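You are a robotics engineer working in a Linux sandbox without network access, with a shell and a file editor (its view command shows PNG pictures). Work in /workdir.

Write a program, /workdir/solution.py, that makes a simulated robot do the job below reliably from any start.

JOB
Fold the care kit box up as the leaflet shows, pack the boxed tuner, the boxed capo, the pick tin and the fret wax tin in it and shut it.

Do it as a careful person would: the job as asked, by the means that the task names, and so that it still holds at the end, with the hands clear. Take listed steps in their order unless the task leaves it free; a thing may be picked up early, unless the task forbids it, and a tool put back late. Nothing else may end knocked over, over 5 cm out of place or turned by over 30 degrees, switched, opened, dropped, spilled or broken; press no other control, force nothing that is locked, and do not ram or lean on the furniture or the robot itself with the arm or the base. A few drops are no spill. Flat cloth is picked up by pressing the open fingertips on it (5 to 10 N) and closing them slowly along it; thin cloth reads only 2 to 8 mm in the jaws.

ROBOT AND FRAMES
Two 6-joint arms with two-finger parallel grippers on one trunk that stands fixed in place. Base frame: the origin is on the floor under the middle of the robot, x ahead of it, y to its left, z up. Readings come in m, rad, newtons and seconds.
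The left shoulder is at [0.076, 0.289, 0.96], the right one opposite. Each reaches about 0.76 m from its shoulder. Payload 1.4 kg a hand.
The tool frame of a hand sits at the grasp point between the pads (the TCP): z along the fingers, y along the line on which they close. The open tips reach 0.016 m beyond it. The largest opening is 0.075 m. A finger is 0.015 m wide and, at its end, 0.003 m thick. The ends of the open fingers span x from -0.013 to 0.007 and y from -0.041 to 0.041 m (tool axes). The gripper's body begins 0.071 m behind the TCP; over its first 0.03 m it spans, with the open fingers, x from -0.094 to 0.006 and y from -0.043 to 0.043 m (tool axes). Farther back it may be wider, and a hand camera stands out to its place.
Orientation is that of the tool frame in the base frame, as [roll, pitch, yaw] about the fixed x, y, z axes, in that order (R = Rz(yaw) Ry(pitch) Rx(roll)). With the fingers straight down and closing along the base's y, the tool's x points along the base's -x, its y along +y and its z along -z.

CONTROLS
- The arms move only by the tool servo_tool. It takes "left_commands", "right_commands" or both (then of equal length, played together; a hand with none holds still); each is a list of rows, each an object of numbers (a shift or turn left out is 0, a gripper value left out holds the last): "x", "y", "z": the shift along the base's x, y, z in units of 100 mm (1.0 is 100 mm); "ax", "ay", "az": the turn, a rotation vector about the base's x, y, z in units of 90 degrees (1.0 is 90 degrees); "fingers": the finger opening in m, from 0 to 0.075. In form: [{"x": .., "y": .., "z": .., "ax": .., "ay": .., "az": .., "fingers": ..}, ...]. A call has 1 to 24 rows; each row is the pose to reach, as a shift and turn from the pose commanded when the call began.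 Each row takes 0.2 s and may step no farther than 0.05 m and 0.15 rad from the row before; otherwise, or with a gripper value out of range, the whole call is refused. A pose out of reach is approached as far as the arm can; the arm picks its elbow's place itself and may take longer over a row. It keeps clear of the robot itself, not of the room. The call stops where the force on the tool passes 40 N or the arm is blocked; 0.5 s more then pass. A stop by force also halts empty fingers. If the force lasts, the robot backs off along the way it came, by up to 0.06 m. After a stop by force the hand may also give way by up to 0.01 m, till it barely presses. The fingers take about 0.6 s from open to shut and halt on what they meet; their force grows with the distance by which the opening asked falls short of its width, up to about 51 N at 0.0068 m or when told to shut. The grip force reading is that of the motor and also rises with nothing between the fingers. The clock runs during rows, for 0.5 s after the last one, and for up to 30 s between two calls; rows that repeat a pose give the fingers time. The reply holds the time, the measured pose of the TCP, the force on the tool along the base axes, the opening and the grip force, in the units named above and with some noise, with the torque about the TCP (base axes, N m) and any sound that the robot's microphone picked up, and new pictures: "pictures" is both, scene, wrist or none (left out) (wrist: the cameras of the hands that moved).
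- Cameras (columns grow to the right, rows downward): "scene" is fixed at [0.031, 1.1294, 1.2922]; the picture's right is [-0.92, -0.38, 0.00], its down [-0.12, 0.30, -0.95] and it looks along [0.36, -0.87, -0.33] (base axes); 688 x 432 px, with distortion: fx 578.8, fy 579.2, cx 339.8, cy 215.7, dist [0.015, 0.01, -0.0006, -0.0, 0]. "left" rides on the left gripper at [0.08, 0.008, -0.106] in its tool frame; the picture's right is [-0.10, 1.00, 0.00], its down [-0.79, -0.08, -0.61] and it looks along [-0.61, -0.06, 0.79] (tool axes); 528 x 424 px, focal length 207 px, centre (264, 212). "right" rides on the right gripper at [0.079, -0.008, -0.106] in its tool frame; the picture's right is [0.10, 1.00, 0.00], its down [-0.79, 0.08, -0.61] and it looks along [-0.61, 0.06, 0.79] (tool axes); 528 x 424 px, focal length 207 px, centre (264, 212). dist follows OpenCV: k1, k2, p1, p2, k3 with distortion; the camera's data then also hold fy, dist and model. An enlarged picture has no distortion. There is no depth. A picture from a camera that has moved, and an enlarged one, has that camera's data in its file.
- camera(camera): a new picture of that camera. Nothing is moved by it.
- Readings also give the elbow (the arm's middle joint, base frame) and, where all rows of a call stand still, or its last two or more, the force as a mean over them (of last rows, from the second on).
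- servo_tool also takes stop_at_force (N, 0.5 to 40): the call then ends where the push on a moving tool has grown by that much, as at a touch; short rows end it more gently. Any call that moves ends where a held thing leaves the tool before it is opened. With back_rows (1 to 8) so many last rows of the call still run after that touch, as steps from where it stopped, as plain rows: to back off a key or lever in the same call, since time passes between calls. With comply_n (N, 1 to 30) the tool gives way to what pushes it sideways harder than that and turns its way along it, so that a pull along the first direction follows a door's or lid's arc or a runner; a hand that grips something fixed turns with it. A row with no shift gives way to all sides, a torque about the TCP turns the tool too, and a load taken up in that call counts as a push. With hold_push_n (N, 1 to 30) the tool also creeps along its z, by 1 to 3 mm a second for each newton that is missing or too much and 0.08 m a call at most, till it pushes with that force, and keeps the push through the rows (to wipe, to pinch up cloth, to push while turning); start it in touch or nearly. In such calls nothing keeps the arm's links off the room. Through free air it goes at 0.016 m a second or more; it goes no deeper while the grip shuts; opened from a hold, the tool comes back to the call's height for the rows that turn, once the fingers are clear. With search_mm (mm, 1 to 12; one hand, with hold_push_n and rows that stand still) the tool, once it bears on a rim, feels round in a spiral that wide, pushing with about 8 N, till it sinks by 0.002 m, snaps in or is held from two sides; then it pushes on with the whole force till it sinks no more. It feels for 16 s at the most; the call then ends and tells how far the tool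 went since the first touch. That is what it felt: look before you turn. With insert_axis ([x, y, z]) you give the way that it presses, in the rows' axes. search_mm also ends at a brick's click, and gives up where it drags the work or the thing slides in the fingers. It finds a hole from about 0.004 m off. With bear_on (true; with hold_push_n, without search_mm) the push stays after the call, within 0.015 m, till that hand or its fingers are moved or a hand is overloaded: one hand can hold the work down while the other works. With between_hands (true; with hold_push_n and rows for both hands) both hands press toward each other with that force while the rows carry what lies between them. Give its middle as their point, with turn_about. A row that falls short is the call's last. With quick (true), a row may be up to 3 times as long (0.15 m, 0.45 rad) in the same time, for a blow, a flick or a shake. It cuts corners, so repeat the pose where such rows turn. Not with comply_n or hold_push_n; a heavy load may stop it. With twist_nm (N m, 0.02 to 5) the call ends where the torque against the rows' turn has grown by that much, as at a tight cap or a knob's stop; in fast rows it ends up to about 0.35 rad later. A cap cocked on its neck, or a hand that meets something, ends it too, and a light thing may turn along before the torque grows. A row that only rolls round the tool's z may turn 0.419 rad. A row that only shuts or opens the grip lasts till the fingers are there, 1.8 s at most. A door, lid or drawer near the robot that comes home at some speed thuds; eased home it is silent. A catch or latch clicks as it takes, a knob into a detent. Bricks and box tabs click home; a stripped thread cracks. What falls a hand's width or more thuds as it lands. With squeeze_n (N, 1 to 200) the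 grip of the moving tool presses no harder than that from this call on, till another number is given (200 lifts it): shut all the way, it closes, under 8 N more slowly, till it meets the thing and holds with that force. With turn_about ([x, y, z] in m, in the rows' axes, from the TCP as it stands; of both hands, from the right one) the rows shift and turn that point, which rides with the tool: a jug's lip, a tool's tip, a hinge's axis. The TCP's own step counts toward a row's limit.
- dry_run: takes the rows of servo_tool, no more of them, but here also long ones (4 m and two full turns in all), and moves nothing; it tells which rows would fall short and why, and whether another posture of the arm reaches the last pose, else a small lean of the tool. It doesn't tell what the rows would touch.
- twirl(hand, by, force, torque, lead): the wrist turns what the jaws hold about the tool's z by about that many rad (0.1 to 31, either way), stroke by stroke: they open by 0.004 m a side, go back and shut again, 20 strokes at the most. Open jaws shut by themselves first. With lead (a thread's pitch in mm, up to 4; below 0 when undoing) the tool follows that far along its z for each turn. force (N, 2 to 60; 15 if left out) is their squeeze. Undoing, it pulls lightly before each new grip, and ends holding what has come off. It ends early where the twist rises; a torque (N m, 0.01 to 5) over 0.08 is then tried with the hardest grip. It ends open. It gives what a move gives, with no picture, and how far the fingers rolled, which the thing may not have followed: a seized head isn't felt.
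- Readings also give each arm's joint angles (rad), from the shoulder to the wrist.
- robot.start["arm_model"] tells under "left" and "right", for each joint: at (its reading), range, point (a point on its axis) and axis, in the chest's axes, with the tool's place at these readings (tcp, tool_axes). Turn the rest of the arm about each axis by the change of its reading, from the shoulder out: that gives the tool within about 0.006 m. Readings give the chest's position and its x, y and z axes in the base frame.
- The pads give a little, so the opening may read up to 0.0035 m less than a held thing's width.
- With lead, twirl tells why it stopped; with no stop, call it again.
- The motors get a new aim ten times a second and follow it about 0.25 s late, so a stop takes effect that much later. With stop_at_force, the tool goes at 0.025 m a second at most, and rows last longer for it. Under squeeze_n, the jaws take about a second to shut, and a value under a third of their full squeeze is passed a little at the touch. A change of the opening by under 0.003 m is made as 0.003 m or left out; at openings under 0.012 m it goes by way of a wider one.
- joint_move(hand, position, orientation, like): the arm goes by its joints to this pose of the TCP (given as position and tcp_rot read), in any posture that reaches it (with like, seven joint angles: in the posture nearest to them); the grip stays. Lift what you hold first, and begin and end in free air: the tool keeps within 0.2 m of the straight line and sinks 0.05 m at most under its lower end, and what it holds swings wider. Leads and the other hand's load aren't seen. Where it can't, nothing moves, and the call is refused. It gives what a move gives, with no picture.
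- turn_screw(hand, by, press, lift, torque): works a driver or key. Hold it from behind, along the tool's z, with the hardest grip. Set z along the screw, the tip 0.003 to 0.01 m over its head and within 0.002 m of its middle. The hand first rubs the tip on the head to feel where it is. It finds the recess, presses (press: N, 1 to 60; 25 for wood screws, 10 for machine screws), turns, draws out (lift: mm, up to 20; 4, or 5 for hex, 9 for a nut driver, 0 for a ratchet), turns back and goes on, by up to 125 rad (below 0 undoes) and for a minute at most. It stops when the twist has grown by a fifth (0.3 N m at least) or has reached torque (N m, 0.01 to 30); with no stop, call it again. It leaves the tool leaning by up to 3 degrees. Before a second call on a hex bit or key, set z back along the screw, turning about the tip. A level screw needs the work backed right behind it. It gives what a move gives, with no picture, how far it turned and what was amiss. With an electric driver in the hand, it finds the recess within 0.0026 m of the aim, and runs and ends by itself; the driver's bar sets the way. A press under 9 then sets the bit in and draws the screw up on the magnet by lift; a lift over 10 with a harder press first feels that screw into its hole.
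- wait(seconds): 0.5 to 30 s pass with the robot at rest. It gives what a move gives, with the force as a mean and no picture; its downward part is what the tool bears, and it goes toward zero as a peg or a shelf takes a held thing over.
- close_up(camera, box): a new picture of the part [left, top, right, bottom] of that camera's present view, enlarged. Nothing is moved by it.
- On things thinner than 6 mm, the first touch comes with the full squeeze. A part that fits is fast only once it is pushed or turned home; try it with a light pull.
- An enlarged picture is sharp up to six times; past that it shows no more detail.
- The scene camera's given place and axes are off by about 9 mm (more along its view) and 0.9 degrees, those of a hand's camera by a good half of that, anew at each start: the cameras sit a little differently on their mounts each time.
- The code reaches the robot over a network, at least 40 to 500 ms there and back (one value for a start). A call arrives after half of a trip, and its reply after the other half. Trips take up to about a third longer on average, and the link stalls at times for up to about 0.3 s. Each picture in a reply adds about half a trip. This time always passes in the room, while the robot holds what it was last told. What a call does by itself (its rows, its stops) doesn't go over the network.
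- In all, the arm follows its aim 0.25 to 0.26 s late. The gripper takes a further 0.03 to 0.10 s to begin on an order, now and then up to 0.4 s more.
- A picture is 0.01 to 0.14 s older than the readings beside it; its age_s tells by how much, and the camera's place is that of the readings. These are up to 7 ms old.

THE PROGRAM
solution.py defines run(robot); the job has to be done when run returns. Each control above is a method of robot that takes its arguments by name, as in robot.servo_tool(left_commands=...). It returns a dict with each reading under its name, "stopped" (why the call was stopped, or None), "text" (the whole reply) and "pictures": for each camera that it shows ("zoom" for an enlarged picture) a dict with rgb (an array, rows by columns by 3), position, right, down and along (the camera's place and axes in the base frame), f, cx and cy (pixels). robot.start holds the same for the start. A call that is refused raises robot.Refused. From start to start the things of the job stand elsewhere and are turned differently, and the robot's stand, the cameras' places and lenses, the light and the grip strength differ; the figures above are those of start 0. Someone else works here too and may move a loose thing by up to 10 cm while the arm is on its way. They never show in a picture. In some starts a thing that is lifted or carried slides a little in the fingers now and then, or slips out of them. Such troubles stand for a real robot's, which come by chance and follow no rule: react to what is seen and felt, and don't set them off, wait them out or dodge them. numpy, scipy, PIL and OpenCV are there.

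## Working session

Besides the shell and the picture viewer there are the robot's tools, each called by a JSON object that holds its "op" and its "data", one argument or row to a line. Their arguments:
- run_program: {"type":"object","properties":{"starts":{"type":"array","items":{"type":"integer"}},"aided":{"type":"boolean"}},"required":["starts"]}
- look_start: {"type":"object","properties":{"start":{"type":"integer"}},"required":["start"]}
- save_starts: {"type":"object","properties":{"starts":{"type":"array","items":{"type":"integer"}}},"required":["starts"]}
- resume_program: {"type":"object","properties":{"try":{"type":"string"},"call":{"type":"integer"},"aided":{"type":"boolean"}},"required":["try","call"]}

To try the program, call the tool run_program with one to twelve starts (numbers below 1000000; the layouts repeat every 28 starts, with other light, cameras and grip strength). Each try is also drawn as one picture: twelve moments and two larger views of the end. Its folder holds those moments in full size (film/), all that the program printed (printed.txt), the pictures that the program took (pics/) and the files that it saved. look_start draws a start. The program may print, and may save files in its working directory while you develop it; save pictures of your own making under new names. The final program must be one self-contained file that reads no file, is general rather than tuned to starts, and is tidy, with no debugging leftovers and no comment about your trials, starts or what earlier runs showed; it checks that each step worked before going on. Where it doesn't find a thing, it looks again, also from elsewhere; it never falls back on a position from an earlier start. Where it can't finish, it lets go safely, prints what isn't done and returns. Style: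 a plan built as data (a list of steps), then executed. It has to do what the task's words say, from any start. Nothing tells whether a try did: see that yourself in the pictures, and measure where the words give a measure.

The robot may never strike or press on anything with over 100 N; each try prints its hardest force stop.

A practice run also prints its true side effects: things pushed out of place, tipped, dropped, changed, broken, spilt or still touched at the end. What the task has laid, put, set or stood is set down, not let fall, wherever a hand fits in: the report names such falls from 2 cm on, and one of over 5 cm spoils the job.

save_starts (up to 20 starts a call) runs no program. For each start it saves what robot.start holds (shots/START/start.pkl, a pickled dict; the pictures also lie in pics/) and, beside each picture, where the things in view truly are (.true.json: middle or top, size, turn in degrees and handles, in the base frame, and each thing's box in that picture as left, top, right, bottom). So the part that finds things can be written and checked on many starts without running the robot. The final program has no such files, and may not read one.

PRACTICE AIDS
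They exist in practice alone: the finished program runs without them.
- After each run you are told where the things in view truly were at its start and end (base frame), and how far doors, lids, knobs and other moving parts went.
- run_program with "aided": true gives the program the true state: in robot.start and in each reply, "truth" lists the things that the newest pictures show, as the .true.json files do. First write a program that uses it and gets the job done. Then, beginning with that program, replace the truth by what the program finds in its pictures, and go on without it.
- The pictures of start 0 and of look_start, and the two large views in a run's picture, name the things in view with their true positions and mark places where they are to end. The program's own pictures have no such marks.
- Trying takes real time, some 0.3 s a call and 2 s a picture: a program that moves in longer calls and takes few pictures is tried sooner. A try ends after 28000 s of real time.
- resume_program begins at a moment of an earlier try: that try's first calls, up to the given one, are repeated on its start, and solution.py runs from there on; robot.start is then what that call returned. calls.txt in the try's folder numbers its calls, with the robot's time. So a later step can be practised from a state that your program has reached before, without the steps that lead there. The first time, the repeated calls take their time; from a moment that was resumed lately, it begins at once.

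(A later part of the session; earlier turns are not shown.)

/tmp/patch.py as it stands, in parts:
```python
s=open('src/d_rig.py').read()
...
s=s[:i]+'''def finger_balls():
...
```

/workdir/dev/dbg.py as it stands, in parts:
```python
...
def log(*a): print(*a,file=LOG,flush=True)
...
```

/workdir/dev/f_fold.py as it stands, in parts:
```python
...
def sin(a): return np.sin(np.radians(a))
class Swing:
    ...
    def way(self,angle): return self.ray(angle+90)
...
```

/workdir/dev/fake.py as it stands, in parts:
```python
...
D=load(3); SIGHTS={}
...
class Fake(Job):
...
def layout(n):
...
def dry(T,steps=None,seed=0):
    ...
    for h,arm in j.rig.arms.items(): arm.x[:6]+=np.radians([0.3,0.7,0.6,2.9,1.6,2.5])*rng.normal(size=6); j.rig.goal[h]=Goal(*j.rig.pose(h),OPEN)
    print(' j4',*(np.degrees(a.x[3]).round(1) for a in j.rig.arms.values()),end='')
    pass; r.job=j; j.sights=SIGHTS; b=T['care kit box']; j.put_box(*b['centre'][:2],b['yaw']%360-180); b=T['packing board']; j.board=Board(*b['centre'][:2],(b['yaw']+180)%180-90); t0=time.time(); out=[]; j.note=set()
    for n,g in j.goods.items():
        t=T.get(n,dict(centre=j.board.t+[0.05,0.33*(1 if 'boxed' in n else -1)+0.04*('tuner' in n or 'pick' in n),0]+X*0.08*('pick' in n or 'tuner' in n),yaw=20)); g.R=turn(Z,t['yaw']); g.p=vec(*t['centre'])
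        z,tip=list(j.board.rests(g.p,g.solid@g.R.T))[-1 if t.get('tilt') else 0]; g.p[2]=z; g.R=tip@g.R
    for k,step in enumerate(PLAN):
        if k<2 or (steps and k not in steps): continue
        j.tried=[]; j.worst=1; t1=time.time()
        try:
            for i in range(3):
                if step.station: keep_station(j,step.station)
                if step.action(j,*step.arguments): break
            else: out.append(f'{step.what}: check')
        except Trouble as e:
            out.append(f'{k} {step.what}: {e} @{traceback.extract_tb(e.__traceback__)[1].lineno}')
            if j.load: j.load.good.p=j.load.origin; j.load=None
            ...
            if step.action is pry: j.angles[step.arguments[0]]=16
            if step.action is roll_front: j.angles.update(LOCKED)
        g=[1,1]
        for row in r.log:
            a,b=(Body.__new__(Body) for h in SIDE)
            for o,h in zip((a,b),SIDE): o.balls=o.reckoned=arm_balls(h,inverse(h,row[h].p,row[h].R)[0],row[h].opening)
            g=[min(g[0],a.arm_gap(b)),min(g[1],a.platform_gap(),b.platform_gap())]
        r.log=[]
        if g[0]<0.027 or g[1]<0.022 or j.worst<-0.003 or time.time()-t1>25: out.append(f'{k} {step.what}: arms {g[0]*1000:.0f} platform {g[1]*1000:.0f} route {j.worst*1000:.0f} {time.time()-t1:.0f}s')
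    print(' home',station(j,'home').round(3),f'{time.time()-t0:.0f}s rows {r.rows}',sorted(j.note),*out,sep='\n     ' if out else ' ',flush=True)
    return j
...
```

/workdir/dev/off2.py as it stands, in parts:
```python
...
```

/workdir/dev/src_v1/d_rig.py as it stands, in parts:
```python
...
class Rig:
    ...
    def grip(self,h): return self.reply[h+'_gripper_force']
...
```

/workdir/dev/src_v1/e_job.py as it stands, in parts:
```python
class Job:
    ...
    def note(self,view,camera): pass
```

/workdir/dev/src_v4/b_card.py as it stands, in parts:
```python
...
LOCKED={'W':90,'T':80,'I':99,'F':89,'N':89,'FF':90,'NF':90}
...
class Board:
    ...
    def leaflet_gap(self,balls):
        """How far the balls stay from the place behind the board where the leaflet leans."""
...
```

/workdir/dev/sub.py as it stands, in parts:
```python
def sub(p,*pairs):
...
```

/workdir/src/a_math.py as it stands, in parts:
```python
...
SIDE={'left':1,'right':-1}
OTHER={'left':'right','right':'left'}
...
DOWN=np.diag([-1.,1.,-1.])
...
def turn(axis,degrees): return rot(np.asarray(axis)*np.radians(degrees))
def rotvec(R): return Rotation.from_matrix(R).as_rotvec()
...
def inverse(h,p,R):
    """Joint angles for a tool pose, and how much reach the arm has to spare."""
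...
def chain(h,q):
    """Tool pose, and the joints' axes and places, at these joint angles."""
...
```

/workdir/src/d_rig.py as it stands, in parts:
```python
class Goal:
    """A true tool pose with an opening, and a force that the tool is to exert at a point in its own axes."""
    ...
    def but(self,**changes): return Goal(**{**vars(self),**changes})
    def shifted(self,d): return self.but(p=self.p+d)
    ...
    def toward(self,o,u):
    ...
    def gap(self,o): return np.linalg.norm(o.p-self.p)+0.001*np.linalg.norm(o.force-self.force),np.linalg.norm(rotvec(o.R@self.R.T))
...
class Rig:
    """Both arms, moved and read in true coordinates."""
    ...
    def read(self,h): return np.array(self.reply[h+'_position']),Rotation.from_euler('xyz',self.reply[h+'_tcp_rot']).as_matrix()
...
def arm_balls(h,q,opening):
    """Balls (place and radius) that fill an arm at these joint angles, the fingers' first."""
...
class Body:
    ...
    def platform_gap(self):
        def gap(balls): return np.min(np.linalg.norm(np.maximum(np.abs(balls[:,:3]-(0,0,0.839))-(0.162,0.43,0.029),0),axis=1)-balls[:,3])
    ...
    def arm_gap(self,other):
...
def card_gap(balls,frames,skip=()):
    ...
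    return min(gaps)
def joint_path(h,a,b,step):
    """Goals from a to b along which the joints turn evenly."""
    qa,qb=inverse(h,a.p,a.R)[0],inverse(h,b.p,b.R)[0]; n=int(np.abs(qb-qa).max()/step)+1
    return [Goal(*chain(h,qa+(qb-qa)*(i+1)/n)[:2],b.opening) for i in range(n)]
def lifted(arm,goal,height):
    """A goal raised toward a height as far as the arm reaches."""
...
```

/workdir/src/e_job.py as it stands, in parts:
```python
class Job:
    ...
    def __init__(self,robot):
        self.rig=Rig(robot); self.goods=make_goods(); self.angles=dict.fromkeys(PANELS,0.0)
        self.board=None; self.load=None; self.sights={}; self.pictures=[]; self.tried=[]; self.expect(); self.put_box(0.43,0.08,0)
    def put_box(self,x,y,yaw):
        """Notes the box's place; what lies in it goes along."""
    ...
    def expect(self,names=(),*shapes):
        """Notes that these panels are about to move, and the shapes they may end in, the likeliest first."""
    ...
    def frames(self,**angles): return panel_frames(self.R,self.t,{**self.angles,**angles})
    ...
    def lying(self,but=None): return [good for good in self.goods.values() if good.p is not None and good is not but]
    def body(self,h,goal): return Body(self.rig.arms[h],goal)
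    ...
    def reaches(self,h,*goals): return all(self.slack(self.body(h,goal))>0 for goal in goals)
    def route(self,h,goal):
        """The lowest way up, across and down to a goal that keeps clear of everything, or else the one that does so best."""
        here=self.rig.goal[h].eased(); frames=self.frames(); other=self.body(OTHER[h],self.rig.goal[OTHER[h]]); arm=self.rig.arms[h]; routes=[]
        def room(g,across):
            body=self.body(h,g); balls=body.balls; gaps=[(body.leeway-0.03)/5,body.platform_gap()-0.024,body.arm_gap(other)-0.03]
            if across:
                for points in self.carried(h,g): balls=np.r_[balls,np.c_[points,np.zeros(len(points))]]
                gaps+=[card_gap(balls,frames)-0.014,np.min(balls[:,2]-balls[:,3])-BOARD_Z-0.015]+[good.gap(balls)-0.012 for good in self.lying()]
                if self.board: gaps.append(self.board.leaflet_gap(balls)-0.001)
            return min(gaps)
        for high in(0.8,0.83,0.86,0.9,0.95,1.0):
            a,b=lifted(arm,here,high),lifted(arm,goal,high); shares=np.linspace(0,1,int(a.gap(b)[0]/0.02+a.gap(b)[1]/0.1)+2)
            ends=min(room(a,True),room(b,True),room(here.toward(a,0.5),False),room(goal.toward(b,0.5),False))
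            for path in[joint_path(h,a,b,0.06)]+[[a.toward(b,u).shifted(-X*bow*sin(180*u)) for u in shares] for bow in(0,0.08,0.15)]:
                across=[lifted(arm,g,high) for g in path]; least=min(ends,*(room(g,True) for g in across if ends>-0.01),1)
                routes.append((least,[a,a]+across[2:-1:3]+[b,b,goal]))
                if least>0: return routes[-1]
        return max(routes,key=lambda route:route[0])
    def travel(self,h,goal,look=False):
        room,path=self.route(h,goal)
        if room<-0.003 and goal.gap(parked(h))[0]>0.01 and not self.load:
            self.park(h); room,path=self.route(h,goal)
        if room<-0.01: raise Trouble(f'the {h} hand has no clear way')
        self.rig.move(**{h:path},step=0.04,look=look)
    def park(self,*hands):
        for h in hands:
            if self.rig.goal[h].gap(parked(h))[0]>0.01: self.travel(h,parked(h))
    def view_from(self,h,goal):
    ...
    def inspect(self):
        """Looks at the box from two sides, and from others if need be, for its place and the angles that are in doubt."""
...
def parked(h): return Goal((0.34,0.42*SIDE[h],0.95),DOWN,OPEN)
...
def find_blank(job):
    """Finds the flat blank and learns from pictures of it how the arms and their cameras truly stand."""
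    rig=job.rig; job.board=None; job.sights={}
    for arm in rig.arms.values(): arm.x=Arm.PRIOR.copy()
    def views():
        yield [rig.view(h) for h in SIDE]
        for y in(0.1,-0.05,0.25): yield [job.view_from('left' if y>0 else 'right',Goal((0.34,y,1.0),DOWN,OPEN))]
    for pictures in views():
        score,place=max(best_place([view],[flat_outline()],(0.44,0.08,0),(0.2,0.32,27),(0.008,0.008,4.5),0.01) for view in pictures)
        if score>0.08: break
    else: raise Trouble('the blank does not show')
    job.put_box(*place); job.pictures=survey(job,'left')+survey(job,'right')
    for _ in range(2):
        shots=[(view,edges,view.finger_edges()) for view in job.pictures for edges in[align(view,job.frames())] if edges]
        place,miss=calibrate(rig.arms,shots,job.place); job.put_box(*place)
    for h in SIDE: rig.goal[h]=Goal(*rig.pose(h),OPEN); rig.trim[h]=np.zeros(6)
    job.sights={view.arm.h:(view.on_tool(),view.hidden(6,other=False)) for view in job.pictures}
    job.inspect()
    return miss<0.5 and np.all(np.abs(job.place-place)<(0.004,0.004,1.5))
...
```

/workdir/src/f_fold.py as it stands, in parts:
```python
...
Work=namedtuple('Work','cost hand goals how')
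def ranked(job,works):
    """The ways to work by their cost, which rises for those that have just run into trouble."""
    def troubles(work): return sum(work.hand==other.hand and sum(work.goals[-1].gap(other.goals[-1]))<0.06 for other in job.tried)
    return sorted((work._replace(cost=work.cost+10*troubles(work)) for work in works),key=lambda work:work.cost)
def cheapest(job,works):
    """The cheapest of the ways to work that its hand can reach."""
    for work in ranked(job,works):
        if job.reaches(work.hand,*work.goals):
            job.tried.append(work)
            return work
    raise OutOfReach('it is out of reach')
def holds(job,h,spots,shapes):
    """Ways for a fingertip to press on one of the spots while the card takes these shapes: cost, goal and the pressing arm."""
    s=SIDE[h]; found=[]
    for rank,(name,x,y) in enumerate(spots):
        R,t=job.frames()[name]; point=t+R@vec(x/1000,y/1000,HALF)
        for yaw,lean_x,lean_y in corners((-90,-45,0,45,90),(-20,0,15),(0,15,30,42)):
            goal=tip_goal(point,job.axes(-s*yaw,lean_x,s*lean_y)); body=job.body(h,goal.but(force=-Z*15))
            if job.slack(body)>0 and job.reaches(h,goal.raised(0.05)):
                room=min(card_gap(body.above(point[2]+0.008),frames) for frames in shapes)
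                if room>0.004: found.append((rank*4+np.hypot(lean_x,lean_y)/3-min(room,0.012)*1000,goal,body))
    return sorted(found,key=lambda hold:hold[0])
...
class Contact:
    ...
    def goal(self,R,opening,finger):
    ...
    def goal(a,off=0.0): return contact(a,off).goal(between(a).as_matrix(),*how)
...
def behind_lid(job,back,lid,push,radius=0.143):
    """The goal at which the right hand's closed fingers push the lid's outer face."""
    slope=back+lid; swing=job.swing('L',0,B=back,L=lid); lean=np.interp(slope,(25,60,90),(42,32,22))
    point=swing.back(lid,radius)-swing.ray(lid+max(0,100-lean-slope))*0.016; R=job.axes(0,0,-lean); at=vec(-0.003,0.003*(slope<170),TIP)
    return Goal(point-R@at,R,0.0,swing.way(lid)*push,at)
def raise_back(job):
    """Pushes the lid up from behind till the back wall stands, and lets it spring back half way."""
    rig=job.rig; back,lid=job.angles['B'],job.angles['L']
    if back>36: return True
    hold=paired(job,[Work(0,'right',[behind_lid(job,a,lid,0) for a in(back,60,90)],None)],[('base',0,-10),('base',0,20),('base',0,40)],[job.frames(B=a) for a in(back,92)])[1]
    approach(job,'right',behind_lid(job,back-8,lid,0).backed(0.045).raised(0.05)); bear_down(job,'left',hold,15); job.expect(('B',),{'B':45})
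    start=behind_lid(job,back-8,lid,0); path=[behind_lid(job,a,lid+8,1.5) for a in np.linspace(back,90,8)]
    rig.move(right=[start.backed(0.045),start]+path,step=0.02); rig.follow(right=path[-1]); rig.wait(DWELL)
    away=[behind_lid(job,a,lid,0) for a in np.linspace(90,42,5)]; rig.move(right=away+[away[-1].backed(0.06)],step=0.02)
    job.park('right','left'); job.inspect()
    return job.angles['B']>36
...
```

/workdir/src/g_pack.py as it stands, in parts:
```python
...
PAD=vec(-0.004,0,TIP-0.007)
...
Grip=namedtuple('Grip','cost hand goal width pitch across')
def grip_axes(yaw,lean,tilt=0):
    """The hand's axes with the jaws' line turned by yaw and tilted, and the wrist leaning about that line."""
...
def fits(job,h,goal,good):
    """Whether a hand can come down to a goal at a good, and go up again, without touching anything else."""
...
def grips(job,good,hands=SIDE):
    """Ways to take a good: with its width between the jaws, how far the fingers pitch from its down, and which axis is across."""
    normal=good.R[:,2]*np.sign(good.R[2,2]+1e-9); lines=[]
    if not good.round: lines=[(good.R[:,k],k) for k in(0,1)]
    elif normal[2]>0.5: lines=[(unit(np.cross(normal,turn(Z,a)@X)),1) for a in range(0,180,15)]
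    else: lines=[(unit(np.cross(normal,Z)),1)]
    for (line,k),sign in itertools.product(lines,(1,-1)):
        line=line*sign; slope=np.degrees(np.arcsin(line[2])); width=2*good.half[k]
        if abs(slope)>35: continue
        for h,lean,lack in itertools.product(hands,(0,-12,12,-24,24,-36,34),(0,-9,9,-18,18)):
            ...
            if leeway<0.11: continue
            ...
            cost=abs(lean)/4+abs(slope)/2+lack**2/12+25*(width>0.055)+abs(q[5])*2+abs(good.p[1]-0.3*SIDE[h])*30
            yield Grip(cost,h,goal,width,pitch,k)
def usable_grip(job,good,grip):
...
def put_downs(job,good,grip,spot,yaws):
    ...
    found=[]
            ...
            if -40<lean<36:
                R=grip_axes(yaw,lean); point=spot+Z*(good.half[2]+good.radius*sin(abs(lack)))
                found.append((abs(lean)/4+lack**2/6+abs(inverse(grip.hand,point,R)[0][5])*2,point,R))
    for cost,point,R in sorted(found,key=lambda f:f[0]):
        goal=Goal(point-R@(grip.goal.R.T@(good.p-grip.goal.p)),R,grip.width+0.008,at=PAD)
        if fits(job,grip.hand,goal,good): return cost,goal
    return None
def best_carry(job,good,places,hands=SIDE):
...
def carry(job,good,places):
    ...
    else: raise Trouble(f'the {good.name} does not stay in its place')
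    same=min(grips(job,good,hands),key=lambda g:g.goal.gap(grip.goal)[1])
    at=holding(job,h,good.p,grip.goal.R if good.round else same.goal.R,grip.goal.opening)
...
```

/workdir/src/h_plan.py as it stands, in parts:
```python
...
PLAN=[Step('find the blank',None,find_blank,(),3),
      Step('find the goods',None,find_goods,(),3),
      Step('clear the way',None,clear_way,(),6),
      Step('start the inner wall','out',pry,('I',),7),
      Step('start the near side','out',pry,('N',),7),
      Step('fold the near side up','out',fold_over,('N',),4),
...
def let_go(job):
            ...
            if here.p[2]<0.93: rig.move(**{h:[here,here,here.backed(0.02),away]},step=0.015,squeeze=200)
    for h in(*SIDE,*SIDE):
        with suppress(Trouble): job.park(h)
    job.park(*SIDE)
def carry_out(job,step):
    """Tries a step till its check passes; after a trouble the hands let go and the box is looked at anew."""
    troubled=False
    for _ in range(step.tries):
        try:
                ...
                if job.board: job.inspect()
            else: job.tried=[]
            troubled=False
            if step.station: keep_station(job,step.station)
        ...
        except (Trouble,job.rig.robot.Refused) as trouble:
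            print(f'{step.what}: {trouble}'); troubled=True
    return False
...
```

```bash
cd /workdir; export OMP_NUM_THREADS=1 OPENBLAS_NUM_THREADS=1; cat > /tmp/r.py <<'E'
__name__='x'
exec(open('/workdir/dev/fake.py').read())
real=Fake.route
def route(s,h,goal):
    r=real(s,h,goal)
    if r[0]<-0.003:
        other=s.body(OTHER[h],s.rig.goal[OTHER[h]]); print('\nroute',h,round(r[0]*1000),'from',s.rig.goal[h].p,'to',goal.p,'other',s.rig.goal[OTHER[h]].p,traceback.extract_stack()[-3].name)
        for g in [s.rig.goal[h]]+r[1]:
            b=s.body(h,g); print('  ',g.p,np.degrees(rotvec(g.R@DOWN)).round(),'leeway %.2f plat %.0f arm %.0f card %.0f'%(b.leeway,b.platform_gap()*1000,b.arm_gap(other)*1000,card_gap(b.balls,s.frames())*1000),'leaf %.0f'%(s.board.leaflet_gap(b.balls)*1000),[round(x.gap(b.balls)*1000) for x in s.lying()])
    return r
Fake.route=route
n=int(sys.argv[1]); dry(layout(n%28),seed=n)
E
(python3 /tmp/r.py 0 > /tmp/f1.txt 2>&1 & python3 /tmp/r.py 7 > /tmp/f2.txt 2>&1; wait); head -50 /tmp/f1.txt; cat /tmp/f2.txt
```

```text
 j4 1.5 -2.5
route left -6 from [ 0.4965 -0.1018  0.7702] to [0.34 0.42 0.95] other [ 0.4087 -0.1806  0.8434] park
   [ 0.4965 -0.1018  0.7702] [-30. -20.   0.] leeway 0.57 plat 52 arm 53 card -1 leaf 150 [322, 257, 231, 325]
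   [ 0.4965 -0.1018  0.83  ] [-30. -20.   0.] leeway 0.50 plat 52 arm 43 card 50 leaf 177 [339, 262, 236, 331]
   [ 0.4965 -0.1018  0.83  ] [-30. -20.   0.] leeway 0.50 plat 52 arm 43 card 50 leaf 177 [339, 262, 236, 331]
   [0.5258 0.0048 0.848 ] [-22. -21.   1.] leeway 0.62 plat 52 arm 109 card 22 leaf 159 [246, 262, 315, 414]
   [0.5291 0.1113 0.8672] [-14. -19.   1.] leeway 0.74 plat 52 arm 191 card 53 leaf 168 [171, 212, 422, 517]
   [0.5083 0.211  0.8875] [ -8. -16.   1.] leeway 0.74 plat 52 arm 268 card 96 leaf 195 [113, 157, 523, 611]
   [0.4666 0.2983 0.9084] [ -4. -12.   1.] leeway 0.60 plat 52 arm 340 card 175 leaf 237 [135, 139, 614, 694]
   [0.4087 0.3689 0.9294] [-1. -6.  0.] leeway 0.47 plat 52 arm 405 card 247 leaf 289 [186, 143, 690, 763]
   [0.34 0.42 0.95] [0. 0. 0.] leeway 0.33 plat 52 arm 457 card 303 leaf 350 [256, 170, 746, 769]
   [0.34 0.42 0.95] [0. 0. 0.] leeway 0.33 plat 52 arm 457 card 303 leaf 350 [256, 170, 746, 769]
   [0.34 0.42 0.95] [0. 0. 0.] leeway 0.33 plat 52 arm 457 card 303 leaf 350 [256, 170, 746, 769]

route right -18 from [ 0.381  -0.4365  0.7586] to [ 0.439  -0.0075  0.8346] other [0.34 0.42 0.95] carry
   [ 0.381  -0.4365  0.7586] [  0.   0. -60.] leeway 0.86 plat 52 arm 536 card 153 leaf 239 [382, 394, 324]
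   [ 0.381  -0.4365  0.976 ] [  0.   0. -60.] leeway 0.10 plat 52 arm 536 card 225 leaf 337 [436, 484, 408]
   [ 0.381  -0.4365  0.976 ] [  0.   0. -60.] leeway 0.10 plat 52 arm 536 card 225 leaf 337 [436, 484, 408]
   [ 0.3985 -0.4091  0.9695] [  0.   0. -44.] leeway 0.10 plat 52 arm 534 card 211 leaf 307 [434, 477, 406]
   [ 0.4147 -0.3802  0.964 ] [  0.   0. -27.] leeway 0.10 plat 52 arm 532 card 199 leaf 284 [433, 451, 392]
   [ 0.4295 -0.3493  0.9551] [  0.   0. -11.] leeway 0.10 plat 52 arm 530 card 164 leaf 268 [415, 420, 363]
   [ 0.4428 -0.3161  0.952 ] [0. 0. 5.] leeway 0.08 plat 52 arm 527 card 130 leaf 256 [385, 388, 336]
   [ 0.4541 -0.2803  0.94  ] [ 0.  0. 22.] leeway 0.10 plat 52 arm 524 card 88 leaf 238 [348, 341, 303]
   [ 0.4629 -0.2415  0.93  ] [ 0.  0. 38.] leeway 0.10 plat 52 arm 517 card 44 leaf 229 [306, 295, 267]
   [ 0.4684 -0.1996  0.9207] [ 0.  0. 55.] leeway 0.10 plat 52 arm 473 card 2 leaf 229 [264, 254, 231]
   [ 0.4696 -0.1548  0.9111] [ 0.  0. 71.] leeway 0.10 plat 52 arm 424 card 2 leaf 239 [225, 215, 194]
   [ 0.4658 -0.1074  0.904 ] [ 0.  0. 87.] leeway 0.09 plat 52 arm 378 card 15 leaf 257 [184, 177, 159]
   [ 0.4558 -0.0579  0.892 ] [  0.   0. 104.] leeway 0.09 plat 52 arm 326 card 41 leaf 265 [140, 134, 125]
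   [ 0.439  -0.0075  0.88  ] [  0.   0. 120.] leeway 0.10 plat 52 arm 267 card 72 leaf 272 [99, 97, 100]
   [ 0.439  -0.0075  0.88  ] [  0.   0. 120.] leeway 0.10 plat 52 arm 267 card 72 leaf 272 [99, 97, 100]
   [ 0.439  -0.0075  0.8346] [  0.   0. 120.] leeway 0.27 plat 52 arm 263 card 40 leaf 252 [64, 58, 61]

route right -18 from [ 0.381  -0.4365  0.7586] to [ 0.439  -0.0075  0.8346] other [0.34 0.42 0.95] carry
   [ 0.381  -0.4365  0.7586] [  0.   0. -60.] leeway 0.86 plat 52 arm 536 card 153 leaf 239 [382, 394, 324]
   [ 0.381  -0.4365  0.976 ] [  0.   0. -60.] leeway 0.10 plat 52 arm 536 card 225 leaf 337 [436, 484, 408]
   [ 0.381  -0.4365  0.976 ] [  0.   0. -60.] leeway 0.10 plat 52 arm 536 card 225 leaf 337 [436, 484, 408]
   [ 0.3985 -0.4091  0.9695] [  0.   0. -44.] leeway 0.10 plat 52 arm 534 card 211 leaf 307 [434, 477, 406]
   [ 0.4147 -0.3802  0.964 ] [  0.   0. -27.] leeway 0.10 plat 52 arm 532 card 199 leaf 284 [433, 451, 392]
   [ 0.4295 -0.3493  0.9551] [  0.   0. -11.] leeway 0.10 plat 52 arm 530 card 164 leaf 268 [415, 420, 363]
   [ 0.4428 -0.3161  0.952 ] [0. 0. 5.] leeway 0.08 plat 52 arm 527 card 130 leaf 256 [385, 388, 336]
   [ 0.4541 -0.2803  0.94  ] [ 0.  0. 22.] leeway 0.10 plat 52 arm 524 card 88 leaf 238 [348, 341, 303]
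   [ 0.4629 -0.2415  0.93  ] [ 0.  0. 38.] leeway 0.10 plat 52 arm 517 card 44 leaf 229 [306, 295, 267]
   [ 0.4684 -0.1996  0.9207] [ 0.  0. 55.] leeway 0.10 plat 52 arm 473 card 2 leaf 229 [264, 254, 231]
   [ 0.4696 -0.1548  0.9111] [ 0.  0. 71.] leeway 0.10 plat 52 arm 424 card 2 leaf 239 [225, 215, 194]
   [ 0.4658 -0.1074  0.904 ] [ 0.  0. 87.] leeway 0.09 plat 52 arm 378 card 15 leaf 257 [184, 177, 159]
   [ 0.4558 -0.0579  0.892 ] [  0.   0. 104.] leeway 0.09 plat 52 arm 326 card 41 leaf 265 [140, 134, 125]
   [ 0.439  -0.0075  0.88  ] [  0.   0. 120.] leeway 0.10 plat 52 arm 267 card 72 leaf 272 [99, 97, 100]
   [ 0.439  -0.0075  0.88  ] [  0.   0. 120.] leeway 0.10 plat 52 arm 267 card 72 leaf 272 [99, 97, 100]
   [ 0.439  -0.0075  0.8346] [  0.   0. 120.] leeway 0.27 plat 52 arm 263 card 40 leaf 252 [64, 58, 61]
 home
 j4 -1.4 -0.7
route left -8 from [ 0.4925 -0.1018  0.7702] to [0.34 0.42 0.95] other [ 0.4048 -0.183   0.8421] park
   [ 0.4925 -0.1018  0.7702] [-30. -20.   0.] leeway 0.50 plat 52 arm 44 card -1 leaf 150 [354, 283, 303, 314]
   [ 0.4925 -0.1018  0.8   ] [-30. -20.   0.] leeway 0.48 plat 52 arm 45 card 29 leaf 164 [361, 287, 305, 315]
   [ 0.4925 -0.1018  0.8   ] [-30. -20.   0.] leeway 0.48 plat 52 arm 45 card 29 leaf 164 [361, 287, 305, 315]
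   [0.5237 0.0038 0.8232] [-22. -21.   0.] leeway 0.57 plat 52 arm 94 card 6 leaf 146 [266, 287, 386, 397]
   [0.5286 0.11   0.8477] [-14. -19.   1.] leeway 0.68 plat 52 arm 177 card 40 leaf 156 [193, 233, 493, 500]
   [0.5088 0.21   0.8731] [ -8. -16.   1.] leeway 0.70 plat 52 arm 257 card 85 leaf 184 [138, 168, 592, 594]
   [0.4675 0.2978 0.899 ] [ -4. -12.   1.] leeway 0.56 plat 52 arm 324 card 170 leaf 229 [135, 126, 680, 675]
   [0.4094 0.3688 0.9249] [-1. -6.  0.] leeway 0.42 plat 52 arm 384 card 245 leaf 283 [194, 139, 755, 742]
   [0.34 0.42 0.95] [0. 0. 0.] leeway 0.28 plat 52 arm 436 card 303 leaf 346 [258, 163, 788, 746]
   [0.34 0.42 0.95] [0. 0. 0.] leeway 0.28 plat 52 arm 436 card 303 leaf 346 [258, 163, 788, 746]
   [0.34 0.42 0.95] [0. 0. 0.] leeway 0.28 plat 52 arm 436 card 303 leaf 346 [258, 163, 788, 746]
 home
     [0.402 0.03  0.   ]
     53s rows 3997
     [' capo:lc9', 'k tin:rc32S', 'k tin:rc5', 'tuner:lc17', 'x tin:rc14S', 'x tin:rc5']
     16 fold the near wing up: arms 31 platform 52 route -8 2s
```

```bash
cd /workdir; cat > /tmp/e.py <<'E'
exec(open('/workdir/dev/sub.py').read())
sub('src/e_job.py',
('self.tried=[]; self.expect()','self.chosen=[]; self.shunned=[]; self.expect()'),
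('''    def route(self,h,goal):''','''    def penalty(self,h,goal):
        """The extra cost of a goal that is like one which has run into trouble."""
        return 10*sum(h==hand and sum(goal.gap(other))<0.08 for hand,other in self.shunned)
    def route(self,h,goal):'''),
('''; shares=np.linspace(0,1,int(a.gap(b)[0]/0.02+a.gap(b)[1]/0.1)+2)''',''),
('''in[joint_path(h,a,b,0.06)]+[[a.toward(b,u).shifted(-X*bow*sin(180*u)) for u in shares] for bow in(0,0.08,0.15)]:
                across=[lifted(arm,g,high) for g in path]; least=min(ends,*(room(g,True) for g in across if ends>-0.01),1)''',
'''in crossings(h,a,b):
                across=[lifted(arm,g,high) for g in path]; least=min(ends,*(room(g,True) for g in across if ends>-0.01),1)'''),
('''        if room<-0.003 and goal.gap(parked(h))[0]>0.01 and not self.load:
            self.park(h); room,path=self.route(h,goal)''','''        if room<-0.003 and goal.gap(parked(h))[0]>0.01 and not self.load:
            self.travel(h,parked(h)); room,path=self.route(h,goal)'''),
('''    def park(self,*hands):
        for h in hands:
            if self.rig.goal[h].gap(parked(h))[0]>0.01: self.travel(h,parked(h))''',
'''    def park(self,h):
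        """Takes a hand out of the way; the other one goes first where it hems this one in."""
        rooms={hand:self.route(hand,parked(hand))[0] for hand in SIDE if self.rig.goal[hand].gap(parked(hand))[0]>0.01}
        if h in rooms:
            if rooms[h]<min(-0.002,rooms.get(OTHER[h],-1)): self.travel(OTHER[h],parked(OTHER[h]))
            self.travel(h,parked(h))'''))
sub('src/d_rig.py',
('''def joint_path(h,a,b,step):
    """Goals from a to b along which the joints turn evenly."""
    qa,qb=inverse(h,a.p,a.R)[0],inverse(h,b.p,b.R)[0]; n=int(np.abs(qb-qa).max()/step)+1
    return [Goal(*chain(h,qa+(qb-qa)*(i+1)/n)[:2],b.opening) for i in range(n)]''',
'''def crossings(h,a,b):
    """Paths from a to b: with evenly turning joints, straight, and bowed toward the robot or with the fingers tipped away."""
    qa,qb=inverse(h,a.p,a.R)[0],inverse(h,b.p,b.R)[0]
    yield [Goal(*chain(h,q)[:2],b.opening) for q in np.linspace(qa,qb,int(np.abs(qb-qa).max()/0.06)+2)[1:]]
    line=[(a.toward(b,u),sin(180*u)) for u in np.linspace(0,1,int(a.gap(b)[0]/0.02+a.gap(b)[1]/0.1)+2)]
    for bow,tip in((0,0),(0.08,0),(0,25),(0.08,25),(0.15,0)): yield [g.but(p=g.p-X*bow*part,R=turn(Y,-tip*part)@g.R) for g,part in line]'''))
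sub('src/f_fold.py',
('''def ranked(job,works):
    """The ways to work by their cost, which rises for those that have just run into trouble."""
    def troubles(work): return sum(work.hand==other.hand and sum(work.goals[-1].gap(other.goals[-1]))<0.06 for other in job.tried)
    return sorted((work._replace(cost=work.cost+10*troubles(work)) for work in works),key=lambda work:work.cost)''',
'''def ranked(job,works):
    return sorted((work._replace(cost=work.cost+job.penalty(work.hand,work.goals[-1])) for work in works),key=lambda work:work.cost)'''),
('job.tried.append(work)\n            return work','job.chosen=[(work.hand,work.goals[-1])]\n            return work'),
('job.tried.append(work)\n    return work,hold','job.chosen=[(work.hand,work.goals[-1]),(OTHER[work.hand],hold)]\n    return work,hold'),
('-min(room,0.012)*1000,goal,body','-min(room,0.012)*1000+job.penalty(h,goal),goal,body'),
("job.park('right','left'); job.inspect()","job.park('right'); job.park('left'); job.inspect()"))
sub('src/g_pack.py',
('''            yield Grip(cost,h,goal''','''            yield Grip(cost+job.penalty(h,goal),h,goal'''),
('''R=grip_axes(yaw,lean); point=spot+Z*(good.half[2]+good.radius*sin(abs(lack)))
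                found.append((abs(lean)/4+lack**2/6+abs(inverse(grip.hand,point,R)[0][5])*2,point,R))
    for cost,point,R in sorted(found,key=lambda f:f[0]):
        goal=Goal(point-R@(grip.goal.R.T@(good.p-grip.goal.p)),R,grip.width+0.008,at=PAD)
        if fits(job,grip.hand,goal,good): return cost,goal
    return None''',
'''R=grip_axes(yaw,lean); point=spot+Z*(good.half[2]+good.radius*sin(abs(lack)))
                goal=Goal(point-R@(grip.goal.R.T@(good.p-grip.goal.p)),R,grip.width+0.008,at=PAD)
                found.append((abs(lean)/4+lack**2/6+abs(inverse(grip.hand,point,R)[0][5])*2+job.penalty(grip.hand,goal),goal))
    return next((way for way in sorted(found,key=lambda f:f[0]) if fits(job,grip.hand,way[1],good)),None)'''),
('''    same=min(grips(job,good,hands)''','''    job.chosen=[(h,grip.goal),(h,down)]; same=min(grips(job,good,hands)'''))
sub('src/h_plan.py',
('''            else: job.tried=[]
''',''),('    troubled=False\n    for _ in range(step.tries):','    troubled=False; job.chosen=[]; job.shunned=[]\n    for _ in range(step.tries):'),
("troubled=True","troubled=True; job.shunned+=job.chosen"),
('''    for h in(*SIDE,*SIDE):
        with suppress(Trouble): job.park(h)
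    job.park(*SIDE)''','''    for h in SIDE:
        with suppress(Trouble): job.park(h)
    for h in SIDE: job.park(h)'''))
sub('dev/fake.py',("j.tried=[]; ",""),("        if g[0]<0.027","        if k in(14,28): j.note.add(f'{k}:{g[0]*1000:.0f}/{g[1]*1000:.0f}')\n        if g[0]<0.027"))
E
python3 /tmp/e.py; grep -n "\.park(" src/*.py dev/dbg.py | grep -o "park([^)]*)" | sort | uniq -c
export OMP_NUM_THREADS=1 OPENBLAS_NUM_THREADS=1
(timeout 570 python3 dev/fake.py 0 2 7 28 29 30 31 32 > /tmp/f1.txt 2>&1 &  timeout 570 python3 dev/fake.py 4 9 33 34 35 36 37 38 > /tmp/f2.txt 2>&1; wait); cat /tmp/f1.txt /tmp/f2.txt | tr -d "'" 
```

```text
      2 park('left')
      3 park('right')
      5 park(OTHER[h])
      2 park(h)
0 j4 1.5 -2.5 home
     [0.402 0.03  0.   ]
     73s rows 4020
     [ capo:lc10S,  capo:lc8, 14:60/31, 28:38/32, k tin:rc3, tuner:lc6, x tin:rc8]
     16 fold the near wing up: arms 41 platform 36 route -6 4s
     26 pack the fret wax tin: the right hand has no clear way @1261
     26 pack the fret wax tin: arms 258 platform 52 route -18 9s
     27 check the packing: the right hand has no clear way @1269
     27 check the packing: arms 275 platform 52 route -18 6s
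2 j4 -5.9 -0.5 home
     [0.402 0.03  1.   ]
     67s rows 4195
     [ capo:lc18, 14:48/52, 28:51/52, k tin:rc24S, k tin:rc6, tuner:lc25S, tuner:lc3, x tin:rc14]
     16 fold the near wing up: arms 52 platform 52 route -8 3s
7 j4 -1.4 -0.7 home
     [0.402 0.03  0.   ]
     68s rows 4026
     [ capo:lc9, 14:39/52, 28:44/26, k tin:rc32S, k tin:rc5, tuner:lc17, x tin:rc14S, x tin:rc5]
     16 fold the near wing up: arms 31 platform 37 route -8 3s
28 j4 -0.4 -0.2 home
     [0.402 0.03  0.   ]
     61s rows 4034
     [ capo:lc10S,  capo:lc8, 14:66/33, 28:43/27, k tin:rc3, tuner:lc6, x tin:rc7]
     16 fold the near wing up: arms 32 platform 37 route -6 3s
29 j4 0.7 -0.8 home [0.399 0.03  4.   ] 64s rows 3921 [ capo:lc14, 14:44/52, 28:40/52, k tin:rc18S, k tin:rc3, tuner:lc7, x tin:rc4, x tin:rc7S]
30 j4 0.5 4.1 home
     [0.402 0.03  1.   ]
     61s rows 4183
     [ capo:lc18, 14:39/52, 28:29/51, k tin:rc23S, k tin:rc6, tuner:lc19S, tuner:lc4, x tin:rc14]
     16 fold the near wing up: arms 34 platform 52 route -8 3s
31 j4 -1.7 -1.6 home [0.375 0.055 1.   ] 63s rows 3998 [ capo:lc45,  capo:lc9, 14:38/45, 28:45/49, k tin:rc19S, k tin:rc2, tuner:lc8, x tin:rc3, x tin:rc9S]
32 j4 3.0 -1.9 home
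     [0.402 0.03  1.   ]
     63s rows 4120
     [ capo:lc12,  capo:lc34S, 14:49/52, 28:40/34, k tin:rc13, tuner:lc26S, tuner:lc5, x tin:rc22]
     16 fold the near wing up: arms 36 platform 44 route -6 3s
4 j4 3.1 1.8 home
     [0.402 0.03  1.   ]
     71s rows 4084
     [ capo:lc12,  capo:lc34S, 14:50/52, 28:28/25, k tin:rc13, tuner:lc26S, tuner:lc5, x tin:rc20]
     16 fold the near wing up: arms 29 platform 52 route -6 4s
9 j4 3.0 -1.4 home
     [ 0.402  0.03  -2.   ]
     75s rows 4295
     [ capo:lc8S,  capo:lc9, 14:53/52, 28:35/31, k tin:rc18S, k tin:rc3, tuner:lc24S, tuner:lc4, x tin:rc34S, x tin:rc5]
     16 fold the near wing up: arms 40 platform 33 route -6 4s
33 j4 1.3 1.9 home [0.4  0.03 1.  ] 69s rows 3955 [ capo:lc19, 14:48/52, 28:28/50, k tin:rc23S, k tin:rc5, tuner:lc6, x tin:rc22S, x tin:rc5]
34 j4 2.5 -0.6 home [0.402 0.066 0.   ] 66s rows 4209 [ capo:lc12,  capo:lc18S, 14:50/52, 28:40/27, k tin:rc17S, k tin:rc2, tuner:lc36S, tuner:lc6, x tin:rc30S, x tin:rc4]
35 j4 3.3 2.3 home [0.402 0.03  0.   ] 65s rows 4074 [ capo:lc9, 14:52/52, 28:35/33, k tin:rc27S, k tin:rc5, tuner:lc11, x tin:rc14S, x tin:rc5]
36 j4 0.5 1.6 home [0.378 0.03  0.   ] 60s rows 3968 [ capo:lc10,  capo:lc14S, 14:46/43, 28:43/44, k tin:rc16S, k tin:rc4, tuner:lc4, x tin:rc16S, x tin:rc5]
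37 j4 3.1 5.5 home
     [ 0.402  0.03  -2.   ]
     63s rows 4287
     [ capo:lc8S,  capo:lc9, 14:46/32, 28:25/31, k tin:rc18S, k tin:rc3, tuner:lc24S, tuner:lc4, x tin:rc30S, x tin:rc4]
     16 fold the near wing up: arms 32 platform 35 route -7 3s
     28 shut the lid: arms 25 platform 31 route 5 1s
38 j4 3.7 4.9 home
     [0.402 0.066 0.   ]
     62s rows 4081
     [ capo:lc10,  capo:lc14S, 14:44/52, 28:29/31, k tin:rc4, tuner:lc5, x tin:rc5]
     16 fold the near wing up: arms 33 platform 33 route -6 4s
     18 fold the far wing up: arms 41 platform 52 route -5 3s
```

```bash
cd /workdir; export OMP_NUM_THREADS=1 OPENBLAS_NUM_THREADS=1; cat > /tmp/r2.py <<'E'
__name__='x'
exec(open('/workdir/dev/fake.py').read())
real=Rig.move
def move(s,*a,**k):
    n=len(s.robot.log); real(s,*a,**k); g=[]
    for row in s.robot.log[n:]:
        A,B=(arm_balls(h,inverse(h,row[h].p,row[h].R)[0],row[h].opening) for h in SIDE); D=cdist(A[:,:3],B[:,:3])-A[:,3:]-B[:,3]; g.append((round(D.min()*1000),*map(int,np.unravel_index(D.argmin(),D.shape))))
    if min(g)[0]<60: print('\n',traceback.extract_stack()[-2 if traceback.extract_stack()[-2].name=='shut' else -3].lineno,min(g),[h for h in k if h in SIDE],end='')
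Rig.move=move
def prep(job): job.put_box(0.402,0.03,0); job.angles.update(LOCKED,B=44,LF=60,NW=92,FW=92,NB=85,FB=85); return True
PLAN[27]=PLAN[27]._replace(action=prep,station=None)
for n in sys.argv[1:]: dry(layout(int(n)%28),steps=[27,28],seed=int(n))
E
python3 /tmp/r2.py 37; cat src/*.py | grep -n "def shut" ; python3 /tmp/r.py 0 | grep -A20 "route right -18" | head -22
```

```text
 j4 3.1 5.5
 1124 (25, 84, 92) ['left']
 1125 (32, 45, 0) ['right'] home
     [ 0.402  0.03  -2.   ]
     1s rows 224
     ['28:25/31']
     28 shut the lid: arms 25 platform 31 route 7 1s
1102:def shut(job):
route right -18 from [ 0.381  -0.4365  0.7586] to [ 0.439  -0.0075  0.8346] other [0.34 0.42 0.95] carry
   [ 0.381  -0.4365  0.7586] [  0.   0. -60.] leeway 0.86 plat 52 arm 536 card 153 leaf 239 [382, 394, 324]
   [ 0.381  -0.4365  0.976 ] [  0.   0. -60.] leeway 0.10 plat 52 arm 536 card 225 leaf 337 [436, 484, 408]
   [ 0.381  -0.4365  0.976 ] [  0.   0. -60.] leeway 0.10 plat 52 arm 536 card 225 leaf 337 [436, 484, 408]
   [ 0.3985 -0.4091  0.9695] [  0.   0. -44.] leeway 0.10 plat 52 arm 534 card 211 leaf 307 [434, 477, 406]
   [ 0.4147 -0.3802  0.964 ] [  0.   0. -27.] leeway 0.10 plat 52 arm 532 card 199 leaf 284 [433, 451, 392]
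   [ 0.4295 -0.3493  0.9551] [  0.   0. -11.] leeway 0.10 plat 52 arm 530 card 164 leaf 268 [415, 420, 363]
   [ 0.4428 -0.3161  0.952 ] [0. 0. 5.] leeway 0.08 plat 52 arm 527 card 130 leaf 256 [385, 388, 336]
   [ 0.4541 -0.2803  0.94  ] [ 0.  0. 22.] leeway 0.10 plat 52 arm 524 card 88 leaf 238 [348, 341, 303]
   [ 0.4629 -0.2415  0.93  ] [ 0.  0. 38.] leeway 0.10 plat 52 arm 517 card 44 leaf 229 [306, 295, 267]
   [ 0.4684 -0.1996  0.9207] [ 0.  0. 55.] leeway 0.10 plat 52 arm 473 card 2 leaf 229 [264, 254, 231]
   [ 0.4696 -0.1548  0.9111] [ 0.  0. 71.] leeway 0.10 plat 52 arm 424 card 2 leaf 239 [225, 215, 194]
   [ 0.4658 -0.1074  0.904 ] [ 0.  0. 87.] leeway 0.09 plat 52 arm 378 card 15 leaf 257 [184, 177, 159]
   [ 0.4558 -0.0579  0.892 ] [  0.   0. 104.] leeway 0.09 plat 52 arm 326 card 41 leaf 265 [140, 134, 125]
   [ 0.439  -0.0075  0.88  ] [  0.   0. 120.] leeway 0.10 plat 52 arm 267 card 72 leaf 272 [99, 97, 100]
   [ 0.439  -0.0075  0.88  ] [  0.   0. 120.] leeway 0.10 plat 52 arm 267 card 72 leaf 272 [99, 97, 100]
   [ 0.439  -0.0075  0.8346] [  0.   0. 120.] leeway 0.27 plat 52 arm 263 card 40 leaf 252 [64, 58, 61]

route right -18 from [ 0.381  -0.4365  0.7586] to [ 0.439  -0.0075  0.8346] other [0.34 0.42 0.95] carry
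   [ 0.381  -0.4365  0.7586] [  0.   0. -60.] leeway 0.86 plat 52 arm 536 card 153 leaf 239 [382, 394, 324]
   [ 0.381  -0.4365  0.976 ] [  0.   0. -60.] leeway 0.10 plat 52 arm 536 card 225 leaf 337 [436, 484, 408]
   [ 0.381  -0.4365  0.976 ] [  0.   0. -60.] leeway 0.10 plat 52 arm 536 card 225 leaf 337 [436, 484, 408]
```

```bash
cd /workdir; cat > /tmp/e.py <<'E'
exec(open('/workdir/dev/sub.py').read())
sub('src/d_rig.py',
('''    yield [Goal(*chain(h,q)[:2],b.opening) for q in np.linspace(qa,qb,int(np.abs(qb-qa).max()/0.06)+2)[1:]]
    line=[(a.toward(b,u),sin(180*u)) for u in np.linspace(0,1,int(a.gap(b)[0]/0.02+a.gap(b)[1]/0.1)+2)]
    for bow,tip in((0,0),(0.08,0),(0,25),(0.08,25),(0.15,0)): yield [g.but(p=g.p-X*bow*part,R=turn(Y,-tip*part)@g.R) for g,part in line]''',
'''    shares=np.linspace(0,1,int(max(np.abs(qb-qa).max()/0.06,a.gap(b)[0]/0.025))+2)[1:]; even=[Goal(*chain(h,qa+(qb-qa)*u)[:2],b.opening) for u in shares]
    yield even
    for bow,tip in((0,0),(0.08,0),(0,25),(0.08,25),(0.15,0)):
        yield [Goal(a.p+(b.p-a.p)*u-X*bow*sin(180*u),turn(Y,-tip*sin(180*u))@g.R,b.opening) for g,u in zip(even,shares)]'''))
sub('src/f_fold.py',('lean=np.interp(slope,(25,60,90),(42,32,22))','lean=np.interp(slope,(25,60,90,130,159),(42,32,22,22,33))'))
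E
python3 /tmp/e.py
export OMP_NUM_THREADS=1 OPENBLAS_NUM_THREADS=1; python3 /tmp/r2.py 37 4 33 3; (python3 dev/fake.py 0 39 40 41> /tmp/f1.txt 2>&1 &  python3 dev/fake.py 7 56 64 69 > /tmp/f2.txt 2>&1; wait); cat /tmp/f1.txt /tmp/f2.txt | tr -d "'"; ./mk "CHEAT=False"
```

```text
 j4 3.1 5.5
 1125 (34, 45, 3) ['left']
 1126 (37, 45, 0) ['right'] home [ 0.402  0.03  -2.   ] 1s rows 221 ['28:34/31']
 j4 3.1 1.8
 1125 (41, 45, 3) ['left']
 1126 (43, 45, 0) ['right'] home [0.402 0.03  1.   ] 1s rows 215 ['28:41/25']
 j4 1.3 1.9
 1125 (35, 45, 0) ['left']
 1126 (39, 45, 0) ['right'] home [0.4  0.03 1.  ] 1s rows 209 ['28:35/52']
 j4 -0.5 10.8
 1125 (25, 47, 0) ['left']
 1126 (34, 50, 0) ['right'] home
     [0.375 0.055 1.   ]
     3s rows 323
     ['28:25/32']
     28 shut the lid: arms 25 platform 32 route 4 3s
0 j4 1.5 -2.5 home [0.402 0.03  0.   ] 58s rows 3966 [' capo:lc10S', ' capo:lc8', '14:60/31', '28:51/32', 'k tin:rc3', 'tuner:lc6', 'x tin:rc8']
39 j4 -1.4 2.3 home [0.402 0.047 1.   ] 59s rows 4241 [' capo:lc17', '14:57/52', '28:41/52', 'k tin:rc18S', 'k tin:rc3', 'tuner:lc31', 'x tin:rc28S', 'x tin:rc3']
40 j4 3.4 -0.9 home
     [0.402 0.03  0.   ]
     55s rows 3975
     [' capo:lc13', '14:45/52', '28:48/52', 'k tin:rc13', 'tuner:lc2', 'tuner:lc25S', 'x tin:rc5']
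     16 fold the near wing up: arms 44 platform 52 route -3 3s
7 j4 -1.4 -0.7 home
     [0.402 0.03  0.   ]
     58s rows 3980
     [ capo:lc9, 14:39/52, 28:51/26, k tin:rc32S, k tin:rc5, tuner:lc17, x tin:rc14S, x tin:rc5]
     16 fold the near wing up: arms 31 platform 24 route -11 2s
56 j4 3.7 1.5 home [0.402 0.03  0.   ] 58s rows 3916 [ capo:lc10S,  capo:lc8, 14:57/52, 28:42/24, k tin:rc3, tuner:lc4, x tin:rc7]
64 j4 3.0 0.1 home [0.378 0.03  0.   ] 56s rows 3906 [ capo:lc11,  capo:lc14S, 14:66/45, 28:50/42, k tin:rc16S, k tin:rc4, tuner:lc4, x tin:rc16S, x tin:rc5]
69 j4 -1.7 0.1 home [0.39 0.03 0.  ] 55s rows 3731 [ capo:lc14, 14:59/52, 28:45/52, k tin:rc2, tuner:lc7, x tin:rc20S, x tin:rc4]
```

```bash
cd /workdir; ./mk "CHEAT=False"; python3 -c "import ast;ast.parse(open('solution.py').read())"; grep -c "" solution.py; grep -n "def crossings" -A7 src/d_rig.py | cut -c1-150
```

```text
1452
139:def crossings(h,a,b):
140-    """Paths from a to b: with evenly turning joints, straight, and bowed toward the robot or with the fingers tipped away."""
141-    qa,qb=inverse(h,a.p,a.R)[0],inverse(h,b.p,b.R)[0]
142-    shares=np.linspace(0,1,int(max(np.abs(qb-qa).max()/0.06,a.gap(b)[0]/0.025))+2)[1:]; even=[Goal(*chain(h,qa+(qb-qa)*u)[:2],b.opening) for u in 
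143-    yield even
144-    for bow,tip in((0,0),(0.08,0),(0,25),(0.08,25),(0.15,0)):
145-        yield [Goal(a.p+(b.p-a.p)*u-X*bow*sin(180*u),turn(Y,-tip*sin(180*u))@g.R,b.opening) for g,u in zip(even,shares)]
146-def lifted(arm,goal,height):
```

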